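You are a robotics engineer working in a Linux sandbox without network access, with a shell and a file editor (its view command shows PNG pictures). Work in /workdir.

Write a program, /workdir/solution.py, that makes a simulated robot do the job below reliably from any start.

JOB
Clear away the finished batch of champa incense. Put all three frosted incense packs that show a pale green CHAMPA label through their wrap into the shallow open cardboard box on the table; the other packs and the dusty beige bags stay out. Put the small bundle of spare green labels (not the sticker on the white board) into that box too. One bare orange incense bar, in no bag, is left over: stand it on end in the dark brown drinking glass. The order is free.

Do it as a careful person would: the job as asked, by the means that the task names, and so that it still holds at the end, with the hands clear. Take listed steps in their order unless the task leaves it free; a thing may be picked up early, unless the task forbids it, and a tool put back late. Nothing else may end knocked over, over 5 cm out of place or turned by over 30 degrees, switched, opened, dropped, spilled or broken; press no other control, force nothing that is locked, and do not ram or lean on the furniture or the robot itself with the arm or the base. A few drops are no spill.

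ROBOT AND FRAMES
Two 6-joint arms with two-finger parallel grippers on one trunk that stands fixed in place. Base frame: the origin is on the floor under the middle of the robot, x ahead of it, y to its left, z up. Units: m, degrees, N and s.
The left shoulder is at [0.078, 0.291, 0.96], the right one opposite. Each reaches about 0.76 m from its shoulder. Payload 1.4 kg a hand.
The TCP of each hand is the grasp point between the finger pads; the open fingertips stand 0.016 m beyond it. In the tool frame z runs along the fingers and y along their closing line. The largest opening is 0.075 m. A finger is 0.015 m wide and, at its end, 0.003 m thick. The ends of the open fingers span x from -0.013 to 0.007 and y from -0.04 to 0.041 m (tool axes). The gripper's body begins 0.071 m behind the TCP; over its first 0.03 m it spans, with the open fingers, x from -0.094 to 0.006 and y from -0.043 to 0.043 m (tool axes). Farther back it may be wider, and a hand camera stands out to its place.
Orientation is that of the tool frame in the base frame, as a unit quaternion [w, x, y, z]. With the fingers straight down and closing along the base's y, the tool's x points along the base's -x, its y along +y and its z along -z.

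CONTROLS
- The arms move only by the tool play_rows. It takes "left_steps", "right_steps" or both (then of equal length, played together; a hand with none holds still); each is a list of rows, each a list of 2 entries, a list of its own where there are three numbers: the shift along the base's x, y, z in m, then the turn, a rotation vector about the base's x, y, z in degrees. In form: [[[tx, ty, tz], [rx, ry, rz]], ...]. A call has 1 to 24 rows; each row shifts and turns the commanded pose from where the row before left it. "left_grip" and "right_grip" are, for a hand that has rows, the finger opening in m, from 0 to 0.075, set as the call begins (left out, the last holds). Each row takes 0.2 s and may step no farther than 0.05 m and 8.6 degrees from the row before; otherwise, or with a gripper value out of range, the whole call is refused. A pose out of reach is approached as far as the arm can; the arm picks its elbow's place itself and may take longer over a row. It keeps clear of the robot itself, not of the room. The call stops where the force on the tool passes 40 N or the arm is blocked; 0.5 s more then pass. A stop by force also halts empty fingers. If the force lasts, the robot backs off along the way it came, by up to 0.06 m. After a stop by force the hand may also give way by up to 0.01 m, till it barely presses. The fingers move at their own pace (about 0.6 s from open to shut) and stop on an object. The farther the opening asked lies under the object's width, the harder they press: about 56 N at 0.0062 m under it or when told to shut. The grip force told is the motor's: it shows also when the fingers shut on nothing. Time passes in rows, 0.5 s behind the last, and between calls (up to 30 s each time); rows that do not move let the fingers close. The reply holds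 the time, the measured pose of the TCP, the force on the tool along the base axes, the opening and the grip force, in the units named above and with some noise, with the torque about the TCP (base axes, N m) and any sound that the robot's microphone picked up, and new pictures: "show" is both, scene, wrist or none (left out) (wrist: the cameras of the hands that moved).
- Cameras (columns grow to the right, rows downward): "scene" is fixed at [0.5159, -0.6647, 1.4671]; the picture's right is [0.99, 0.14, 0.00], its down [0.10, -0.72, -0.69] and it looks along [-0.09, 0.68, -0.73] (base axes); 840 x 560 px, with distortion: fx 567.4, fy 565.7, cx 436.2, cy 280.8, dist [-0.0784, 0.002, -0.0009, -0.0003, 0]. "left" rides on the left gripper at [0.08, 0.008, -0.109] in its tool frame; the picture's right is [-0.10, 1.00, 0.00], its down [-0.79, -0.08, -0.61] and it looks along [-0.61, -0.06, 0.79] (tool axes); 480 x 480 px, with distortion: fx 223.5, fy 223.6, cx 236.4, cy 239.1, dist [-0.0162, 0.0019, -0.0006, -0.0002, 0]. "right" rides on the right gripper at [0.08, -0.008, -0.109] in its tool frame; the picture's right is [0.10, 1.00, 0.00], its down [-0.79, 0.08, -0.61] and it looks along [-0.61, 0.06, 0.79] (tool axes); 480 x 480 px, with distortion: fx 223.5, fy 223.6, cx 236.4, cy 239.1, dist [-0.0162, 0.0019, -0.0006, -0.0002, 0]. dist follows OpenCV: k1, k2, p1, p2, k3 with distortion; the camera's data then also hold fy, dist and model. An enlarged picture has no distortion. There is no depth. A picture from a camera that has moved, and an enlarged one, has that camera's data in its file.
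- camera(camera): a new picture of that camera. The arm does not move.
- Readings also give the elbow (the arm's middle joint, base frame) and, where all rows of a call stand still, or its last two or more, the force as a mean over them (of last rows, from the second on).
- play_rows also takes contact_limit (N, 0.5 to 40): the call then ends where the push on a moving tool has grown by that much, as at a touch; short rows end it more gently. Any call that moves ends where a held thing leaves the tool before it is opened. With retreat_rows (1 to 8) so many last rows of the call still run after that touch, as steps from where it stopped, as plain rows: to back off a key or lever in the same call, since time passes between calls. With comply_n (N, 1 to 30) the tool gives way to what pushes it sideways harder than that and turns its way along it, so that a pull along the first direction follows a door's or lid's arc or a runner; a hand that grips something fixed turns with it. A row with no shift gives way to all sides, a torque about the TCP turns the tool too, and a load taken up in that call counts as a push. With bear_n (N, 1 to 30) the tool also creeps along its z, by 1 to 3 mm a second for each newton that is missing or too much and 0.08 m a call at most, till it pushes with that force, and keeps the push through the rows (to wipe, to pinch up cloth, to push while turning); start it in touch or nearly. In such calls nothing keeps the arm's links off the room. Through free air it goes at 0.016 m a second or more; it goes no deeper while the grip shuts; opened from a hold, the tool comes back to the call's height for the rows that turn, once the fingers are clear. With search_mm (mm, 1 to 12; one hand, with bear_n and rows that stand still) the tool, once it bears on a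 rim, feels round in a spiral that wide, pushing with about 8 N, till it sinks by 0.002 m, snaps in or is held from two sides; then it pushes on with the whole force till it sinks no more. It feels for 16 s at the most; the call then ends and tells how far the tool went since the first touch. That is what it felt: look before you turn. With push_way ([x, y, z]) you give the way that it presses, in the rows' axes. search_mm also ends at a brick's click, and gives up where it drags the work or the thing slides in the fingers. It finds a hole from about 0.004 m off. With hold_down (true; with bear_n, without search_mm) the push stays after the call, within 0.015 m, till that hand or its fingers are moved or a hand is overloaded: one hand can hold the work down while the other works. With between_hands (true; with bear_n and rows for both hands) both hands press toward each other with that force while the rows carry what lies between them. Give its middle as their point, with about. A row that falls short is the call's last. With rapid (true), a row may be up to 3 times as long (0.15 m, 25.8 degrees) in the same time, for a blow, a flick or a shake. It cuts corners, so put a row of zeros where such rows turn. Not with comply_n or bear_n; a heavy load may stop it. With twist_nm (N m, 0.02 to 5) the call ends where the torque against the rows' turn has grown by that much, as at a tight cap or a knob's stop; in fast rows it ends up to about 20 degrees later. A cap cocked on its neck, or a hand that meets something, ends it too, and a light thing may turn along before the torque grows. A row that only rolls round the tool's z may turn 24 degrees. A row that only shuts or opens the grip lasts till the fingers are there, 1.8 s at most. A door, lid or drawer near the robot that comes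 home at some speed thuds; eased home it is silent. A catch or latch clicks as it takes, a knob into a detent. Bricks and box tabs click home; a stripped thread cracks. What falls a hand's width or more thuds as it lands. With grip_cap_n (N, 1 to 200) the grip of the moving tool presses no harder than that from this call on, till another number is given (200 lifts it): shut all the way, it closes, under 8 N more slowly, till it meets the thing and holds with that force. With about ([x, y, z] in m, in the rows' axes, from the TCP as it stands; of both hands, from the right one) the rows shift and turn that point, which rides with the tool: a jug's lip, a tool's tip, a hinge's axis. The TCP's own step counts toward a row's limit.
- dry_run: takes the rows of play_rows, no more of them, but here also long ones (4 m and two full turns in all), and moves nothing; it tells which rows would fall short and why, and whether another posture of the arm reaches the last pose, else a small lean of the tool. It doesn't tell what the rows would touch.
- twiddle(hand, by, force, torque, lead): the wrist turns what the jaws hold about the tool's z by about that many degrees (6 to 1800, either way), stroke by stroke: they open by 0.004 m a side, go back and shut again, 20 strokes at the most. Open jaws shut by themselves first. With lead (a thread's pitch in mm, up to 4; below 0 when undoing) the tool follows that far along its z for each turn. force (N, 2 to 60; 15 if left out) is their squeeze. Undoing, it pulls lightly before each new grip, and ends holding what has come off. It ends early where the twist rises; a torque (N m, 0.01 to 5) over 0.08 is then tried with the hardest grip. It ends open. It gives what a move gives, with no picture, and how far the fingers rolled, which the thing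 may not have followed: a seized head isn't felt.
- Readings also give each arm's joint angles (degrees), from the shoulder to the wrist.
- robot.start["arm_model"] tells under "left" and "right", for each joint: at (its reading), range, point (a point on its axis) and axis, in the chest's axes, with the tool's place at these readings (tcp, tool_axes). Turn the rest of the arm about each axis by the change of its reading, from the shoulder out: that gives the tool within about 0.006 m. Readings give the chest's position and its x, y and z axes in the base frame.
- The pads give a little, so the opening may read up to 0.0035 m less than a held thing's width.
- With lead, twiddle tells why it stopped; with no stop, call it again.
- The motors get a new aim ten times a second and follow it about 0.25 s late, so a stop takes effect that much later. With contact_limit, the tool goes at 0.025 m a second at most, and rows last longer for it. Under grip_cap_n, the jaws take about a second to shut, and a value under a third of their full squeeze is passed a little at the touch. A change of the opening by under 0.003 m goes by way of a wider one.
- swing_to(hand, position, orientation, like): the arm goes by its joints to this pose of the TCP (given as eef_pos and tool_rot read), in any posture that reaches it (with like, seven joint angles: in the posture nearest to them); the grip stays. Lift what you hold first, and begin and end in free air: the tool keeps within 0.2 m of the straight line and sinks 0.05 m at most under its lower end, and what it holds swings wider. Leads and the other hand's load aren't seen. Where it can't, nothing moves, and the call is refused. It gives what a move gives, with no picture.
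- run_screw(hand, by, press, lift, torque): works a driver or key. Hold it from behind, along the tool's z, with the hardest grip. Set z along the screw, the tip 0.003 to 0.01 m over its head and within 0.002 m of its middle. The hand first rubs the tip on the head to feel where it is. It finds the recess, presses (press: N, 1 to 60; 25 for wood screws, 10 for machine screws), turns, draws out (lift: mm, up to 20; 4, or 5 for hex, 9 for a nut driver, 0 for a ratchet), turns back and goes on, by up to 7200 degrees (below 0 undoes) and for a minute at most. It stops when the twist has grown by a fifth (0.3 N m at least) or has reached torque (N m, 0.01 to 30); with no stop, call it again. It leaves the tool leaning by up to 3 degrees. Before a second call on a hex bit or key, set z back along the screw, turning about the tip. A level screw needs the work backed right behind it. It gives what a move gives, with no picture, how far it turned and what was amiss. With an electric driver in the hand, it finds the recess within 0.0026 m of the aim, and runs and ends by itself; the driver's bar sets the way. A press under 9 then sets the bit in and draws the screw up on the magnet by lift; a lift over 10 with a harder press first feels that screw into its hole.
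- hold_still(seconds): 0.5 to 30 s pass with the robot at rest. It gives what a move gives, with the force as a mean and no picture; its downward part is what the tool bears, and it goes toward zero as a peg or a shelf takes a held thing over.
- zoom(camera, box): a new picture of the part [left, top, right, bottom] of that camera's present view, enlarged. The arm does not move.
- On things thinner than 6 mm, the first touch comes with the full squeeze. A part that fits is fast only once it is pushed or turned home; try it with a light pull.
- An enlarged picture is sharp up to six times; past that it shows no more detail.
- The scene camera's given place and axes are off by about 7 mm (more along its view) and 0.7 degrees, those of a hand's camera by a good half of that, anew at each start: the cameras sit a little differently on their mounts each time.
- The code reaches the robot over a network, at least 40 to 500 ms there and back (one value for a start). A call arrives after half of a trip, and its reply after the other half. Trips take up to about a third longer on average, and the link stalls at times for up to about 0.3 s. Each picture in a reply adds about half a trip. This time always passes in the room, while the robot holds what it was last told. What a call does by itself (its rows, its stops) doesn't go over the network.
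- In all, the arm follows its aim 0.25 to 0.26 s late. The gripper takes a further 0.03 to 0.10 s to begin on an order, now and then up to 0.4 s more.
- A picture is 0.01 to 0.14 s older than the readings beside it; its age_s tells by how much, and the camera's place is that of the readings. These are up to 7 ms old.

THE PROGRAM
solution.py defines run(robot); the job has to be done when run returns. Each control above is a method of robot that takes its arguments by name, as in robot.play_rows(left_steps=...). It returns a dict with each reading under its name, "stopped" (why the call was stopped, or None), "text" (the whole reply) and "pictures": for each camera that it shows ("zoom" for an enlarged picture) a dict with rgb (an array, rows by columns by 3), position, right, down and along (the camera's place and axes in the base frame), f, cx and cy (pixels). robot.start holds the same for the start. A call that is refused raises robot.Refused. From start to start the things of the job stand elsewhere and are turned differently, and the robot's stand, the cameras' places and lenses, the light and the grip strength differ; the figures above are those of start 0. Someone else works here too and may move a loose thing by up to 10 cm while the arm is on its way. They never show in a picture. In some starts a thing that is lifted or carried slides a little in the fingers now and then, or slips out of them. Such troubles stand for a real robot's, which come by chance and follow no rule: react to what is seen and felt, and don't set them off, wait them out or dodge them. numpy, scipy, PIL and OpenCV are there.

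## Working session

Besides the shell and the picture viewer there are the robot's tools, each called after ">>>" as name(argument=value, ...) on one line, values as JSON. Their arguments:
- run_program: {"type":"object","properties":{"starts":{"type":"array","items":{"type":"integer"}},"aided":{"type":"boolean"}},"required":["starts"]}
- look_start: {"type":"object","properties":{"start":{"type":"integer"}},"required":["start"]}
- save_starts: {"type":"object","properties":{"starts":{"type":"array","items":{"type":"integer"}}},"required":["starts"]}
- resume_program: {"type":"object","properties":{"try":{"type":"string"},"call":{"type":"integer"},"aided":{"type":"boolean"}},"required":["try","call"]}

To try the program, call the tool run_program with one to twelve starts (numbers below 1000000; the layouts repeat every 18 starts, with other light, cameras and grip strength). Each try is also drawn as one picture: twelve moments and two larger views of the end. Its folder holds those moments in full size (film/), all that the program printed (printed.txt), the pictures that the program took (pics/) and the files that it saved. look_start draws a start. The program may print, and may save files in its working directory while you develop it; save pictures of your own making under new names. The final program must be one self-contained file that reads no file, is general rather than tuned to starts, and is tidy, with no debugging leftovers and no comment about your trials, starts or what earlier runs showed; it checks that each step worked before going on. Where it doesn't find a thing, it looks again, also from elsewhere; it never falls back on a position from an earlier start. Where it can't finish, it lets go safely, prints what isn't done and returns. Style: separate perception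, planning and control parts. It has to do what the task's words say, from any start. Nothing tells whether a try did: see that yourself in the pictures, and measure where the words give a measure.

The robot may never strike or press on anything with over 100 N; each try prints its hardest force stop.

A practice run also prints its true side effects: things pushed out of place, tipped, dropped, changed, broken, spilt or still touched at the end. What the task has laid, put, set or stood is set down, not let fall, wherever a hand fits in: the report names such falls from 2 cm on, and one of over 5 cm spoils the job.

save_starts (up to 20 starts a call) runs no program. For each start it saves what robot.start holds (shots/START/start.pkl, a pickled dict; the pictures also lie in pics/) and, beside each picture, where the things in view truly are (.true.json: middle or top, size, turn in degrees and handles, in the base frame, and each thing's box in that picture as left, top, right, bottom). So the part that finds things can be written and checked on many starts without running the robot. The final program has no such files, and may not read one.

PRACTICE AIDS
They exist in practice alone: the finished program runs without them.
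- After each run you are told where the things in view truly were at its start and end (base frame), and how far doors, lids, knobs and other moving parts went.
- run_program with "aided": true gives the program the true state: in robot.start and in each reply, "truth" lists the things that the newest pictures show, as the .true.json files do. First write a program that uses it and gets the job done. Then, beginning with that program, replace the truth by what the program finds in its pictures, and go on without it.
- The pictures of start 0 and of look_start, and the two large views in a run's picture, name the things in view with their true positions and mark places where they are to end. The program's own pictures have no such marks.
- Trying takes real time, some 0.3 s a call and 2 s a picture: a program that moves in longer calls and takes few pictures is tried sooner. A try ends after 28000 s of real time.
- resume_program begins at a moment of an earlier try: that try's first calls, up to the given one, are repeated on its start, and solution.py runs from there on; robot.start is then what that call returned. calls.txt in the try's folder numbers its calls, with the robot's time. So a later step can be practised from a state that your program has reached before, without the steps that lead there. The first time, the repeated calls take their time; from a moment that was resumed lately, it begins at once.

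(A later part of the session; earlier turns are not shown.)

```bash
cd /workdir; cat src/50_control.py src/60_job.py
```

```text
# ======================================================================================
# Control
# ======================================================================================

class Trouble(Exception):
    """A step has not worked out."""


class Body:
    """Moves the arms along paths of true joint angles and minds what they have been told."""

    ROW_SHIFT, ROW_TURN, MOST_ROWS = 0.046, 8 * DEG, 24
    STILL = [[0.0, 0.0, 0.0], [0.0, 0.0, 0.0]]
    SAG = 0.012                              # how far a soft arm stays behind when it turns to rise

    def __init__(self, robot, rigs):
        self.robot, self.rigs, self.reply = robot, rigs, robot.start
        self.aims = {hand: read_pose(robot.start, hand) for hand in HANDS}
        self.posture_errors = {hand: np.zeros(6) for hand in HANDS}

    def offsets(self, hand):
        return self.rigs[hand].error + self.posture_errors[hand]

    def joints(self, hand):
        return arm_joints(hand, *read_pose(self.reply, hand)) + self.offsets(hand)

    def pose(self, hand):
        return arm_pose(hand, self.joints(hand))

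    def width(self, hand):
        return self.reply[hand + "_grip_width"]

    def lag(self, hand):
        """How far the joints rest behind their command."""
        return arm_joints(hand, *self.aims[hand]) - arm_joints(hand, *read_pose(self.reply, hand))

    def follow(self, paths, grips=None, show="none"):
        """Play a path for one hand or for both; the hands come to rest before a picture."""
        rows = {hand: self._rows(hand, path) for hand, path in paths.items()}
        count = max(map(len, rows.values())) + (1 if show == "none" else 2)
        calls = np.array_split(np.arange(count), -(-count // self.MOST_ROWS))
        for part in calls:
            steps = {hand: [own[k] if k < len(own) else self.STILL for k in part] for hand, own in rows.items()}
            self._play(steps, grips or {}, show if part is calls[-1] else "none")
        return self.reply

    def move(self, hand, pose, lead=0.0, **options):
        """Go straight to a pose; `lead` makes up for a lag that is known."""
        start = arm_pose(hand, arm_joints(hand, *self.aims[hand]) + self.offsets(hand) - lead)
        return self.follow({hand: straight(hand, start, pose) + lead}, **options)

    def grip(self, hand, opening):
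        self._play({hand: [self.STILL]}, {hand: opening}, "none")
        return self.width(hand)

    def rise(self, hand, height, **options):
        return self.move(hand, raised(self.pose(hand), height + self.SAG), **options)

    def touch_down(self, hand, pose, press, further=0):
        """Come down to a pose and a little beyond; tells how far above the pose the hand has stopped.

        The joints' friction keeps the hand behind its command, so the lag is measured on the way
        and made up for.  While nothing holds the hand back it goes on, by `further` steps at most.
        """
        self.move(hand, raised(pose, 0.024))
        lead = self.lag(hand)
        for step in range(further + 1):
            if self.pose(hand)[0][2] - pose[0][2] > 0.045:
                break
            depth = press + 0.01 * step
            self.move(hand, raised(pose, -depth), lead)
            if self.pose(hand)[0][2] - pose[0][2] + depth > 0.005:
                break
        return self.pose(hand)[0][2] - pose[0][2], lead

    def _rows(self, hand, path):
        joints = np.vstack([arm_joints(hand, *self.aims[hand]), path[1:] - self.offsets(hand)])
        if not np.isfinite(joints).all():
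            raise Trouble("a pose is out of reach")
        position, axes = arm_pose(hand, joints)
        effort = np.maximum(np.linalg.norm(np.diff(position, axis=0), axis=1) / self.ROW_SHIFT,
                            Rotation.from_matrix(axes[1:] @ axes[:-1].transpose(0, 2, 1)).magnitude() / self.ROW_TURN)
        progress = np.r_[0, np.cumsum(effort + 1e-9)]
        marks = np.linspace(0, progress[-1], int(np.ceil(progress[-1])) + 1)
        position, axes = arm_pose(hand, np.array([np.interp(marks, progress, angles) for angles in joints.T]).T)
        return [[(position[k + 1] - position[k]).tolist(), (turn_between(axes[k], axes[k + 1]) / DEG).tolist()]
                for k in range(len(marks) - 1)]

    def _play(self, steps, grips, show):
        arguments = {hand + "_steps": rows for hand, rows in steps.items()}
        arguments.update({hand + "_grip": float(opening) for hand, opening in grips.items()})
        self.reply = self.robot.play_rows(show=show, **arguments)
        short = any("out of reach" in key for key in self.reply)
        for hand, rows in steps.items():
            for shift, rotation in rows:
                position, axes = self.aims[hand]
                self.aims[hand] = position + shift, turn(np.array(rotation) * DEG) @ axes
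            if short or self.reply["stopped"]:
                self.aims[hand] = read_pose(self.reply, hand)
        if short or self.reply["stopped"]:
            raise Trouble(self.reply["stopped"] or "a pose is out of reach")


# ======================================================================================
# The job
# ======================================================================================

class Job:
    """Looks, does the best next action, and looks again, until all is done."""

    MOST_ACTIONS, MOST_FAILURES = 30, 12
    PARK = (0.2, 0.44, 1.02)                 # the left hand's; the right one's is opposite
    # Pairs of places for the left and the right hand to look down from.
    LOOKOUTS = (((0.43, 0.16, 0.94), (0.35, -0.2, 0.96)), ((0.33, 0.3, 0.98), (0.39, -0.08, 0.97)),
                ((0.34, 0.04, 0.97), (0.33, -0.36, 0.98)))
    GRIP_WIDTHS = {"bar": (0.007, 0.02), "pack": (0.026, 0.048), "bundle": (0.026, 0.054)}

    def __init__(self, robot):
        self.eyes = Eyes(robot)
        self.body = Body(robot, self.eyes.rigs)
        self.failures = dict.fromkeys(COUNTS, 0)
        self.unconfirmed = []
        self.held = None

    @property
    def scene(self):
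        return self.eyes.scene

    def work(self):
        self.get_bearings()
        lookouts = 0
        for _ in range(self.MOST_ACTIONS):
            if not self.undone() or sum(self.failures.values()) >= self.MOST_FAILURES:
                return
            action = None if self.needs_looking() else self.planner().next_action()
            if action is None and lookouts < 2 * len(self.LOOKOUTS):
                self.look_around(self.LOOKOUTS[lookouts % len(self.LOOKOUTS)])
                lookouts += 1
                continue
            if action is None:
                return
            lookouts = 0
            self.attempt(action)

    def undone(self):
        return [kind for kind in COUNTS if self.scene is None or self.scene.to_do(kind)]

    def needs_looking(self):
        return bool({"box", "glass"} & set(self.scene.unseen()))

    def planner(self):
        return Planner(self.scene, {hand: self.eyes.rigs[hand].error for hand in HANDS}, self.failures)

    # ---- looking ----

    def get_bearings(self):
        """Calibrate the cameras against each other and take stock of the table."""
        views = [self.eyes.view(self.body.reply, hand) for hand in HANDS]
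        reply = self.go_upright(self.LOOKOUTS[0], "wrist")
        views += [self.eyes.view(reply, hand) for hand in HANDS]
        reply = self.park_both()
        self.eyes.calibrate(reply, views)
        self.eyes.survey(reply, views[::-1])

    def look_around(self, places):
        reply = self.go_upright(places, "wrist")
        views = [self.eyes.located(reply, hand) for hand in HANDS]
        self.eyes.survey(self.park_both(), views)

    def go_upright(self, places, show):
        """Take both hands, high over everything, to these places."""
        goals = [arm_joints(hand, np.array(place), tool_axes(0.0)) for hand, place in zip(HANDS, places)]
        return self.body.follow({hand: between(self.body.joints(hand), goal, 30)
                                 for hand, goal in zip(HANDS, goals)}, show=show)

    def park_both(self):
        return self.go_upright([np.array(self.PARK) * [1, SIDE[hand], 1] for hand in HANDS], "scene")

    # ---- moving ----

    def travel(self, hand, pose, opening, show, without=None):
        """Go through the air to a pose, with the fingers at an opening unless they hold something."""
        self.body.posture_errors[hand] = np.zeros(6)
        held = held_points(self.held) if self.held else None
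        route = find_route(Room(self.scene, without), hand, self.body.joints(hand), arm_joints(hand, *pose),
                           self.body.offsets(hand), opening, held)
        return self.body.follow({hand: route}, {} if self.held else {hand: opening}, show)

    def park(self, hand):
        pose = np.array(self.PARK) * [1, SIDE[hand], 1], tool_axes(0.0)
        return self.travel(hand, pose, self.body.width(hand), "scene")

    def locate_hand(self, reply, hand):
        view = self.eyes.located(reply, hand, held_points(self.held) if self.held else None)
        self.body.posture_errors[hand] = view.own_error
        return view

    def holders_moved(self, view):
        before = self.scene.box, self.scene.glass
        self.eyes.find_holders([view])
        return any(np.abs(old.corners() - new.corners()).max() > 0.012
                   for old, new in zip(before, (self.scene.box, self.scene.glass)))

    # ---- actions ----

    def attempt(self, action):
        """Do an action, get the arm out of the way, and see what has come of it."""
        placed = None
        try:
            action = self.hover_over(action)
            if action.kind == "push":
                self.push(action)
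            else:
                self.pick(action)
                placed = self.place(action)
        except Trouble as trouble:
            print(f"The {action.thing.kind} needs another try: {trouble}.")
            self.failures[action.thing.kind] += 1
            self.back_off(action.hand)
        reply = self.park(action.hand)
        if placed:
            self.check_placed(placed, self.eyes.view(reply, "scene"))
        self.eyes.survey(reply)

    def hover_over(self, action):
        """Go above the thing and take a last look; gives the action for where the thing truly lies."""
        hand, thing = action.hand, action.thing
        pose = raised(compose(frame(thing), action.grasp), HOVER["table"])
        reply = self.travel(hand, pose, action.opening, "both")
        close, whole = self.locate_hand(reply, hand), self.eyes.view(reply, "scene")
        self.scene.clutter.clear([close], self.scene.things())
        if self.holders_moved(whole):
            raise Trouble("the box or the glass has been moved")
        found = self.eyes.confirm(thing, [close, whole])
        if found is None and not any(np.linalg.norm(thing.centre - c) < 0.006 for c in self.unconfirmed):
            self.unconfirmed.append(thing.centre)
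            raise Trouble("it is not where it was seen")
        found = found or thing
        self.scene.loose = [found if other is thing else other for other in self.scene.loose]
        return replace(action, thing=found)

    def push(self, action):
        hand, pack = action.hand, action.thing
        start = compose(frame(pack), action.grasp)
        height, lead = self.body.touch_down(hand, start, 0.002)
        if height > 0.009:
            raise Trouble("the fingers have not got down behind it")
        way = pack.axes[0] * ((action.goal[0][:2] - pack.centre) @ pack.axes[0])
        self.body.move(hand, (start[0] + at_height(way, 0), start[1]), lead)
        self.body.rise(hand, HOVER["table"])

    def pick(self, action):
        hand, (least, most) = action.hand, self.GRIP_WIDTHS[action.thing.kind]
        height, _ = self.body.touch_down(hand, compose(frame(action.thing), action.grasp), 0.004)
        if height > 0.012:
            raise Trouble("the fingers have not got down beside it")
        if not least < self.body.grip(hand, 0.0) < most:
            self.body.grip(hand, action.opening)
            raise Trouble("the fingers have not closed on it")
        self.held = action
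        self.body.rise(hand, HOVER["table"])
        self.check_held()

    def check_held(self):
        if self.body.width(self.held.hand) < self.GRIP_WIDTHS[self.held.thing.kind][0]:
            raise Trouble("it has slipped from the fingers")

    def place(self, action):
        """Carry the held thing to its goal and set it down; gives it if it now is where it belongs."""
        hand, thing = action.hand, action.thing
        for _ in range(3):
            where = "table" if action.kind == "shift" else "glass" if thing.kind == "bar" else "box"
            pose = compose(action.goal, action.grasp)
            reply = self.travel(hand, raised(pose, HOVER[where]), action.width, "both", thing)
            self.check_held()
            whole = self.eyes.view(reply, "scene")
            if not self.holders_moved(whole):
                break
            self.held = action = self.planner().new_goal(action)
            self.body.rise(hand, 0.01)
        else:
            raise Trouble("its place keeps changing")
        if where == "glass":
            pose = self.aim_bar(action, pose, whole)
        else:
            self.locate_hand(reply, hand)
        height, _ = self.body.touch_down(hand, pose, 0.007, further=3 if where == "glass" else 2)
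        self.check_held()
        if height > 0.028:
            raise Trouble("something is in the way where it should go")
        self.let_go(hand, 0.014 if where == "glass" else RELEASE_SLACK)
        self.body.rise(hand, min(HOVER[where], 0.1))
        position, axes = action.goal
        placed = replace(thing, centre=position[:2], heading=np.arctan2(axes[1, 0], axes[0, 0]), foot=position[2])
        return placed if action.kind == "put" else None

    def aim_bar(self, action, pose, view):
        """Bring the hanging bar's foot over the middle of the glass; gives the corrected goal of the tool."""
        hand, (length, _, height) = action.hand, action.thing.size
        ends = (np.array([(-length, 0, height), (length, 0, height)]) / 2 - action.grasp[0]) @ action.grasp[1]
        ends = ends[np.argsort(ends @ pose[1][2])]
        for above in (0.155, None):
            position, axes = self.body.pose(hand)
            error = self.eyes.bar_foot_error(view, *(position + ends @ axes.T))
            if error is None:
                raise Trouble("its foot is not seen over the glass")
            corrected = pose[0] - error, pose[1]
            if above:
                view = self.eyes.view(self.body.move(hand, raised(corrected, above), show="scene"), "scene")
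        return corrected

    def let_go(self, hand, slack):
        self.body.grip(hand, min(self.body.width(hand) + 0.002 + 2 * slack, MAX_OPENING))
        self.held = None

    def back_off(self, hand):
        """After trouble: rise clear of everything, and lay what is still held down on the table."""
        if self.held and self.body.width(hand) < self.GRIP_WIDTHS[self.held.thing.kind][0]:
            self.held = None
        lowest = self.body.pose(hand)[0][2] - FINGER_TIP
        self.body.rise(hand, max(TABLE_Z + HOVER["box"] - lowest, 0.0))
        if self.held:
            self.held = self.planner().new_goal(self.held)
            self.place(self.held)

    def check_placed(self, thing, view):
        self.eyes.find_holders([view])
        if thing.kind == "bar":
            self.scene.bar_stands = self.eyes.bar_is_in_glass(view)
            return
        share = covers_box_floor(view, self.scene.box, thing)
        if share is None or share > 0.2:
            self.scene.boxed.append(thing)


def run(robot):
    job = Job(robot)
    job.work()
    for kind in job.undone():
        print(f"Not done: {kind}.")
```

```bash
cd /workdir; cat src/20_views.py src/35_survey.py
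```

```text
# ======================================================================================
# Perception: pictures, their resampling onto level planes, and the cameras' true places
# ======================================================================================

class Grid:
    """A raster over a level rectangle; rows run along its heading, columns to the left of it."""

    def __init__(self, centre, size, step, heading=0.0):
        self.step, self.heading = step, heading
        self.shape = tuple(int(round(s / step)) | 1 for s in size)
        self.centre = np.array(centre[:2], float)
        self.axes = np.array([unit(heading), unit(heading + np.pi / 2)])
        self.middle = (np.array(self.shape) - 1) / 2

    @classmethod
    def over(cls, area, step):
        x0, x1, y0, y1 = area
        return cls(((x0 + x1) / 2, (y0 + y1) / 2), (x1 - x0, y1 - y0), step)

    def place(self, cells):
        return self.centre + (np.asarray(cells) - self.middle) * self.step @ self.axes

    def cell(self, places):
        return (np.asarray(places)[..., :2] - self.centre) @ self.axes.T / self.step + self.middle

    def places(self):
        return self.place(np.moveaxis(np.indices(self.shape), 0, -1))


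class Rig:
    """How far a camera's carrier truly lies from where it is read.

    For the scene camera the error is a rotation vector and a shift; for a hand's camera it is
    an offset of each joint of its arm.
    """

    def __init__(self):
        self.error = np.zeros(6)


class View:
    """One picture, the pose that it was taken from, and which of its pixels the robot hides."""

    def __init__(self, picture, camera, rig, reply):
        self.camera, self.rig, self.own_error = camera, rig, np.zeros(6)
        self.focal = np.array([picture["f"], picture.get("fy", picture["f"])], float)
        self.middle = np.array([picture["cx"], picture["cy"]], float)
        self.distortion = list(picture.get("dist", [0, 0, 0, 0, 0]))
        self.read_origin = np.array(picture["position"], float)
        self.read_axes = np.array([picture["right"], picture["down"], picture["along"]], float).T
        if camera in HANDS:
            self.tool = read_pose(reply, camera)
            self.joints = arm_joints(camera, *self.tool)
        rgb = np.asarray(picture["rgb"], np.uint8)
        self.pixels = np.dstack([rgb, np.full(rgb.shape[:2], 255, np.uint8)])
        self._hide_robot(reply)

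    def pose(self, error=None):
        """The camera's true origin and axes."""
        error = self.rig.error + self.own_error if error is None else error
        if self.camera not in HANDS:
            return self.read_origin + error[3:], turn(error[:3]) @ self.read_axes
        position, axes = arm_pose(self.camera, self.joints + error)
        rotation = axes @ self.tool[1].T
        return position + rotation @ (self.read_origin - self.tool[0]), rotation @ self.read_axes

    def project(self, points, error=None):
        origin, axes = self.pose(error)
        local = (np.asarray(points) - origin) @ axes
        depth = np.maximum(local[..., 2], 1e-4)
        x, y = local[..., 0] / depth, local[..., 1] / depth
        k1, k2, p1, p2, _ = self.distortion
        r2 = np.minimum(x * x + y * y, 3.0)
        gain = 1 + k1 * r2 + k2 * r2 * r2
        x, y = (x * gain + 2 * p1 * np.clip(x * y, -3, 3) + p2 * (r2 + 2 * np.minimum(x * x, 3)),
                y * gain + 2 * p2 * np.clip(x * y, -3, 3) + p1 * (r2 + 2 * np.minimum(y * y, 3)))
        return np.clip(np.stack([x, y], -1) * self.focal + self.middle, -9999, 9999)

    def sample(self, points, blur=0.0):
        """Colours at an array of points (two leading axes), and whether each is truly seen."""
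        pixels = cv2.GaussianBlur(self.pixels, (0, 0), blur) if blur > 0.4 else self.pixels
        taken = cv2.remap(pixels, self.project(points).astype(np.float32), None, cv2.INTER_LINEAR)
        return taken[..., :3].astype(np.float32), taken[..., 3] > 240

    def ortho(self, grid, z):
        """The picture as it would look from straight above if all lay at height z."""
        return self.sample(at_height(grid.places(), z), 0.4 * grid.step / self.pixel_size(grid.centre))

    def pixel_size(self, place):
        origin, axes = self.pose()
        return max((at_height(place, TABLE_Z) - origin) @ axes[:, 2], 0.15) / self.focal[0]

    def hide(self, points, margin=2, error=None):
        """Mark the outline of these points as hidden."""
        mask = np.ascontiguousarray(self.pixels[..., 3])
        hull = cv2.convexHull(self.project(np.reshape(points, (-1, 3)), error).astype(np.int32))
        cv2.fillConvexPoly(mask, hull, 0)
        cv2.polylines(mask, [hull], True, 0, 2 * margin)
        self.pixels[..., 3] = mask

    def _hide_robot(self, reply):
        origin, axes = self.pose()
        circle = unit(np.arange(12) * np.pi / 6)
        for hand in HANDS:
            if hand == self.camera:
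                position, tool = self.tool
                for side in (-1, 1):
                    rings = position + finger_rings(reply[hand + "_grip_width"], side) @ tool.T
                    for k in range(len(rings) - 1):
                        self.hide(rings[k:k + 2], int(0.045 * self.focal[0]), np.zeros(6))
                plate = np.array(list(itertools.product((-0.094, 0.01), (-0.06, 0.06), (-0.07, -0.1))))
                self.hide(position + plate @ tool.T, 8, np.zeros(6))
                continue
            for *centre, radius in arm_spheres(reply, hand):
                ray = centre - origin
                if ray @ axes[:, 2] > 1.2 * radius:
                    across = np.linalg.svd(ray[None])[2][1:]
                    self.hide(centre + 1.05 * radius * circle @ across)


def blur_seen(values, seen, sigma):
    """A Gaussian mean over the seen cells alone."""
    weight = cv2.GaussianBlur(seen.astype(np.float32), (0, 0), sigma) + 1e-4
    if values.ndim == 3:
        seen, weight = seen[..., None], weight[..., None]
    return cv2.GaussianBlur((values * seen).astype(np.float32), (0, 0), sigma) / weight


def log_colour(rgb):
    return np.log(rgb + 6.0)


def texture(view, grid, z, bare):
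    """Fine pattern of brightness and of red against green; if `bare`, of the dark table alone."""
    rgb, seen = view.ortho(grid, z)
    logs = log_colour(rgb)
    planes = np.dstack([logs.mean(2), 3 * (logs[..., 0] - logs[..., 1])])
    if bare and seen.any():
        light = planes[..., 0]
        steep = np.hypot(*np.gradient(light)) / grid.step > 60
        things = (light > np.percentile(light[seen], 25) + 0.7) | steep
        seen &= ~ndimage.binary_dilation(things & seen, iterations=2)
    fine = blur_seen(planes, seen, 0.002 / grid.step) - blur_seen(planes, seen, 0.010 / grid.step)
    contrast = np.sqrt(blur_seen(fine * fine, seen, 0.008 / grid.step) + 0.03 ** 2)
    return (fine / contrast * seen[..., None]).astype(np.float32), seen


class Registration:
    """Finds the cameras' true poses by matching hand pictures of the table with scene pictures."""

    THINGS_Z = TABLE_Z + 0.009
    SCENE_SPREAD = np.array([0.6 * DEG] * 3 + [0.007] * 3)
    ARM_SPREAD = np.array([1.2, 2.5, 2.5, 3.5, 2.0, 3.5]) * DEG
    POSTURE_SPREAD = np.array([0.3, 0.35, 0.4, 0.8, 0.6, 0.5]) * DEG
    TOOL_SPREAD = 0.006
    # From coarse to fine: the raster's step, a patch's size, how far it is sought, a match's doubt.
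    LEVELS = ((0.004, 0.09, 0.1, 0.008), (0.003, 0.07, 0.03, 0.004),
              (0.002, 0.05, 0.012, 0.002), (0.002, 0.05, 0.008, 0.0012))

    def __init__(self, rigs):
        self.rigs = rigs
        self.matches = {}                    # hand view -> (scene view, both views' rays, which are bare)

    def calibrate(self, scene, views):
        """Find the errors of all three cameras from a scene picture and hand pictures."""
        for *level, slack in self.LEVELS:
            for view in views:
                self._match_all(scene, view, *level)
            self._solve_all(views, slack)

    def locate(self, scene, view):
        """Find the error of one hand picture against the calibrated scene camera."""
        spread = 2 * self.POSTURE_SPREAD
        for *level, slack in self.LEVELS[1:]:
            self._match_all(scene, view, *level)

            def residuals(scaled):
                return np.r_[scaled, self._strain(view, scene.rig.error, view.rig.error + scaled * spread, slack)]

            view.own_error = least_squares(residuals, view.own_error / spread, max_nfev=30).x * spread
        support = self.support(view)
        if support < 8:
            view.own_error = np.zeros(6)
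        del self.matches[view]
        return support

    def _match_all(self, scene, view, step, patch, reach):
        kinds = (False, True) if reach < 0.02 else (False,)
        found = [self._match(scene, view, step, patch, reach, bare) for bare in kinds]
        self.matches[view] = (scene, *(np.concatenate(part) for part in zip(*found)))

    def _match(self, scene, view, step, patch, reach, bare):
        grid, z = Grid(view.tool[0], (0.9, 1.0), step), TABLE_Z if bare else self.THINGS_Z
        (fixed, fixed_seen), (moving, moving_seen) = (texture(v, grid, z, bare) for v in (scene, view))
        half, search = int(patch / step / 2), int(reach / step)
        origin = view.pose()[0]
        found = []
        for i, j in itertools.product(*(range(half + search, n - half - search, half) for n in grid.shape)):
            box = np.s_[i - half:i + half + 1, j - half:j + half + 1]
            oblique = np.linalg.norm(grid.place((i, j)) - origin[:2]) / (origin[2] - TABLE_Z)
            if oblique > 1.9 or min(moving_seen[box].mean(), fixed_seen[box].mean()) < 0.55:
                continue
            around = fixed[i - half - search:i + half + search + 1, j - half - search:j + half + search + 1]
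            scores = cv2.matchTemplate(around, moving[box], cv2.TM_CCOEFF_NORMED)
            peak = np.unravel_index(scores.argmax(), scores.shape)
            if scores[peak] > 0.4 and all(0 < p < 2 * search for p in peak):
                found.append((i, j, *(refine_peak(scores, peak) - search)))
        found = np.array(found).reshape(-1, 4)
        if search * step > 0.05 and len(found):
            found = found[self._consensus(found, 0.012 / step)]
        places = grid.place(found[:, :2] + found[:, 2:]), grid.place(found[:, :2])
        rays = [(at_height(p, z) - v.pose()[0]) @ v.pose()[1] for p, v in zip(places, (scene, view))]
        return (*rays, np.full(len(found), bare))

    @staticmethod
    def _consensus(found, tolerance):
        """The matches that agree with the best-supported smooth field of shifts."""
        random = np.random.default_rng(0)
        basis = np.c_[found[:, :2] - found[:, :2].mean(0), np.ones(len(found))]
        best = np.zeros(len(found), bool)
        for _ in range(600):
            some = random.integers(len(found), size=3)
            model = np.linalg.lstsq(basis[some], found[some, 2:], rcond=None)[0]
            agree = np.linalg.norm(basis @ model - found[:, 2:], axis=1) < tolerance
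            if np.abs(model[:2]).max() < 0.3 and agree.sum() > best.sum():
                best = agree
        return best

    def _misses(self, view, scene_error, hand_error, slack):
        """How far the matched rays miss each other, allowing for the unknown height of things."""
        scene, *rays, bare = self.matches[view]
        z, doubt = np.where(bare, TABLE_Z, self.THINGS_Z)[:, None], np.where(bare, 0.0, 0.02)
        hits, leans = [], []
        for camera, error, ray in zip((scene, view), (scene_error, hand_error), rays):
            origin, axes = camera.pose(error)
            ray = ray @ axes.T
            leans.append(ray[:, :2] / np.minimum(ray[:, 2:], -1e-3))
            hits.append(origin[:2] + leans[-1] * (z - origin[2]))
        miss, parallax = hits[0] - hits[1], leans[0] - leans[1]
        length = np.linalg.norm(parallax, axis=1) + 1e-6
        along = parallax / length[:, None]
        return np.c_[(miss * along).sum(1) / np.hypot(slack, doubt * length),
                     (miss[:, 0] * along[:, 1] - miss[:, 1] * along[:, 0]) / slack]

    def _strain(self, view, scene_error, hand_error, slack):
        """The misses, with the large ones of false matches toned down."""
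        miss = self._misses(view, scene_error, hand_error, slack)
        size = np.linalg.norm(miss, axis=1, keepdims=True) + 1e-9
        return (0.5 * miss / size * np.sqrt(4 * np.log1p(size ** 2 / 4))).ravel()

    def _solve_all(self, views, slack):
        names = ("scene",) + HANDS
        spread = np.array([self.SCENE_SPREAD] + [self.ARM_SPREAD] * 2 + [self.POSTURE_SPREAD] * len(views))

        def residuals(scaled):
            errors = scaled.reshape(-1, 6) * spread
            parts = [scaled]
            for view, own in zip(views, errors[3:]):
                error = errors[names.index(view.camera)] + own
                parts.append((arm_pose(view.camera, view.joints + error)[0] - view.tool[0]) / self.TOOL_SPREAD)
                parts.append(self._strain(view, errors[0], error, slack))
            return np.concatenate(parts)

        start = np.array([self.rigs[n].error for n in names] + [v.own_error for v in views])
        errors = least_squares(residuals, (start / spread).ravel(), max_nfev=30).x.reshape(-1, 6) * spread
        for name, error in zip(names, errors):
            self.rigs[name].error = error
        for view, error in zip(views, errors[3:]):
            view.own_error = error

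    def support(self, view):
        """How many of a hand picture's matches fit the solution."""
        misses = self._misses(view, self.rigs["scene"].error, view.rig.error + view.own_error, 0.0015)
        return int((np.linalg.norm(misses, axis=1) < 1.5).sum())


def refine_peak(scores, peak):
    """The place of a maximum between the cells, from a parabola along each axis."""
    place = np.array(peak, float)
    for axis, step in enumerate(np.eye(scores.ndim, dtype=int)):
        if 0 < peak[axis] < scores.shape[axis] - 1:
            before, here, after = (scores[tuple(peak + k * step)] for k in (-1, 0, 1))
            place[axis] += (before - after) / (2 * min(before - 2 * here + after, -1e-9))
    return place


# ======================================================================================
# Perception: keeping track of the whole table
# ======================================================================================

@dataclass
class Scene:
    """What is known of the table."""
    edge: float
    clutter: Clutter
    viewpoint: np.ndarray
    box: Thing = None
    glass: Thing = None
    bowls: list = field(default_factory=list)
    loose: list = field(default_factory=list)        # things of the job that lie on the table
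    boxed: list = field(default_factory=list)        # those that lie in the box
    bar_stands: bool = False

    def to_do(self, kind):
        """How many things of a kind are not yet where they belong."""
        done = sum(thing.kind == kind for thing in self.boxed) + (kind == "bar" and self.bar_stands)
        return COUNTS[kind] - done

    def unseen(self):
        """The kinds of things that are needed and have not been found."""
        lost = [kind for kind in COUNTS if sum(thing.kind == kind for thing in self.loose) < self.to_do(kind)]
        return lost + [kind for kind in ("box", "glass") if getattr(self, kind) is None]

    def things(self):
        return [thing for thing in (self.box, self.glass, *self.bowls, *self.loose) if thing]


COUNTS = {"bar": 1, "pack": 3, "bundle": 1}


def turned_like(thing, earlier):
    """The same pose, with the one of its two headings that is nearer to the earlier one."""
    return replace(thing, heading=earlier.heading + wrap(thing.heading - earlier.heading, np.pi))


class Eyes:
    """Takes and reads the pictures."""

    def __init__(self, robot):
        self.robot = robot
        self.rigs = {name: Rig() for name in ("scene",) + HANDS}
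        self.registration = Registration(self.rigs)
        self.scene = self.overview = None
        self.reply, self.close_ups = robot.start, []

    def view(self, reply, camera):
        if camera == "scene":
            self.reply, self.close_ups = reply, []
        return View(reply["pictures"][camera], camera, self.rigs[camera], reply)

    def calibrate(self, reply, hand_views):
        overview = self.view(reply, "scene")
        self.registration.calibrate(overview, hand_views)
        edge = find_table_edge([overview, *hand_views])
        self.scene = Scene(edge, Clutter(edge), overview.pose()[0])

    def located(self, reply, hand, held=None):
        """A hand's picture with its true pose; `held` are tool-frame points of a thing in that hand."""
        view = self.view(reply, hand)
        if held is not None:
            view.hide(view.tool[0] + held @ view.tool[1].T, 20, np.zeros(6))
        self.registration.locate(self.overview, view)
        return view

    def close_up(self, view, points):
        """An enlarged part of the newest scene picture that shows these points."""
        if view.camera != "scene":
            return view
        for close in self.close_ups:
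            pixels = close.project(points)
            if (pixels > 0).all() and (pixels < close.pixels.shape[1::-1]).all():
                return close
        pixels, whole = view.project(points), np.array(view.pixels.shape[1::-1])
        size = whole * np.clip((1.5 * np.ptp(pixels, axis=0) / whole).max(), 0.25, 1)
        corner = np.clip((pixels.min(0) + pixels.max(0) - size) / 2, 0, whole - size)
        zoom = self.robot.zoom(camera="scene", box=[int(v) for v in (*corner, *(corner + size))])
        self.close_ups.append(View(zoom["pictures"]["zoom"], "scene", self.rigs["scene"], self.reply))
        return self.close_ups[-1]

    def survey(self, reply, hand_views=()):
        """Find everything anew, in a scene picture with the arms out of the way and in hand pictures."""
        scene, self.overview = self.scene, self.view(reply, "scene")
        views, area = [self.overview, *hand_views], (scene.edge - 0.02, 0.8, -0.55, 0.42)
        self.find_holders(views)
        for view in views:
            for bowl in find_round(view, "bowl", area):
                others = [b for b in scene.bowls if np.linalg.norm(b.centre - bowl.centre) > 0.13]
                if view is self.overview or len(others) == len(scene.bowls) < 2:
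                    scene.bowls = others + [bowl]
        earlier, scene.loose = scene.loose, []
        for kind, find in (("pack", self._packs), ("bar", self._small), ("bundle", self._small)):
            found = []
            for view in views:
                if len(found) < scene.to_do(kind):
                    new = find(view, kind, area, [thing for thing in earlier if thing.kind == kind])
                    found += [t for t in new if all(other.outside(t.centre) > 0 for other in found)]
            scene.loose += found[:scene.to_do(kind)]
        scene.clutter.update(self.overview, hand_views, scene.things())

    def find_holders(self, views):
        """Find the box and the glass; what lies in the box goes with it."""
        scene, area = self.scene, (self.scene.edge, 0.8, -0.45, 0.4)
        old, box, glass = scene.box, None, None
        for view in views:
            box = box or (old and refit(view, old)) or find_box(view, area)
            near = find_rings(view, "glass", around(scene.glass.centre, 0.012), 0.45) if scene.glass else []
            glass = glass or next(iter(near or find_round(view, "glass", area)), None)
        if old and box:
            box = turned_like(box, old)
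            scene.boxed = [replace(t, centre=box.centre + old.local(t.centre) @ box.axes,
                                   heading=t.heading + box.heading - old.heading) for t in scene.boxed]
        scene.box, scene.glass = box or old, glass or scene.glass
        return bool(box), bool(glass)

    def _off_box(self, things):
        return [thing for thing in things if not self.scene.box or self.scene.box.outside(thing.centre) > 0]

    def _sharpened(self, view, things):
        found = [refit(self.close_up(view, block_points(thing, 0.025)), thing) for thing in things]
        return distinct([thing for thing in found if thing])

    def _packs(self, view, kind, area, earlier):
        """Packs with a green label, without the dusty bags that have a greenish stain."""
        rough = self._off_box(earlier + search(view, kind, area, 10))
        fresh = [pack_freshness(view, pack) for pack in rough]
        rough = [pack for pack, value in zip(rough, fresh) if value > max(fresh) - 0.14 and pack.score > 0.25]
        return [pack for pack in self._sharpened(view, distinct(rough)[:6]) if pack.score > 0.55]

    def _small(self, view, kind, area, earlier):
        apart = [t for t in self.scene.things() if t.kind != "glass"]
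        rough = [t for t in earlier + search(view, kind, area, 6)
                 if t.score > 0.7 * MODELS[kind].least and all(other.outside(t.centre) > 0 for other in apart)]
        return self._sharpened(view, distinct(rough)[:2])[:1]

    def confirm(self, thing, views):
        """The exact pose of a thing that is about to be touched, or None if it is no longer there."""
        for view in views:
            found = refit(self.close_up(view, block_points(thing, 0.025)), thing)
            if found and found.score > 0.6 * thing.score:
                return replace(turned_like(found, thing), size=thing.size)
        return None

    def bar_foot_error(self, view, foot, top):
        """The true place of a hanging bar's foot less the expected one, or None if it is not seen."""
        points = np.array([foot, top])[:, None] + 0.045 * np.vstack([np.eye(3), -np.eye(3)])
        shift, score = find_bar_foot(self.close_up(view, points.reshape(-1, 3)), foot, top)
        return shift if score > 0.3 else None

    def bar_is_in_glass(self, view):
        tall = replace(self.scene.glass, size=(0.1, 0.1, 0.18))
        return bar_in_glass(self.close_up(view, block_points(tall)), self.scene.glass) > 0.3
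```

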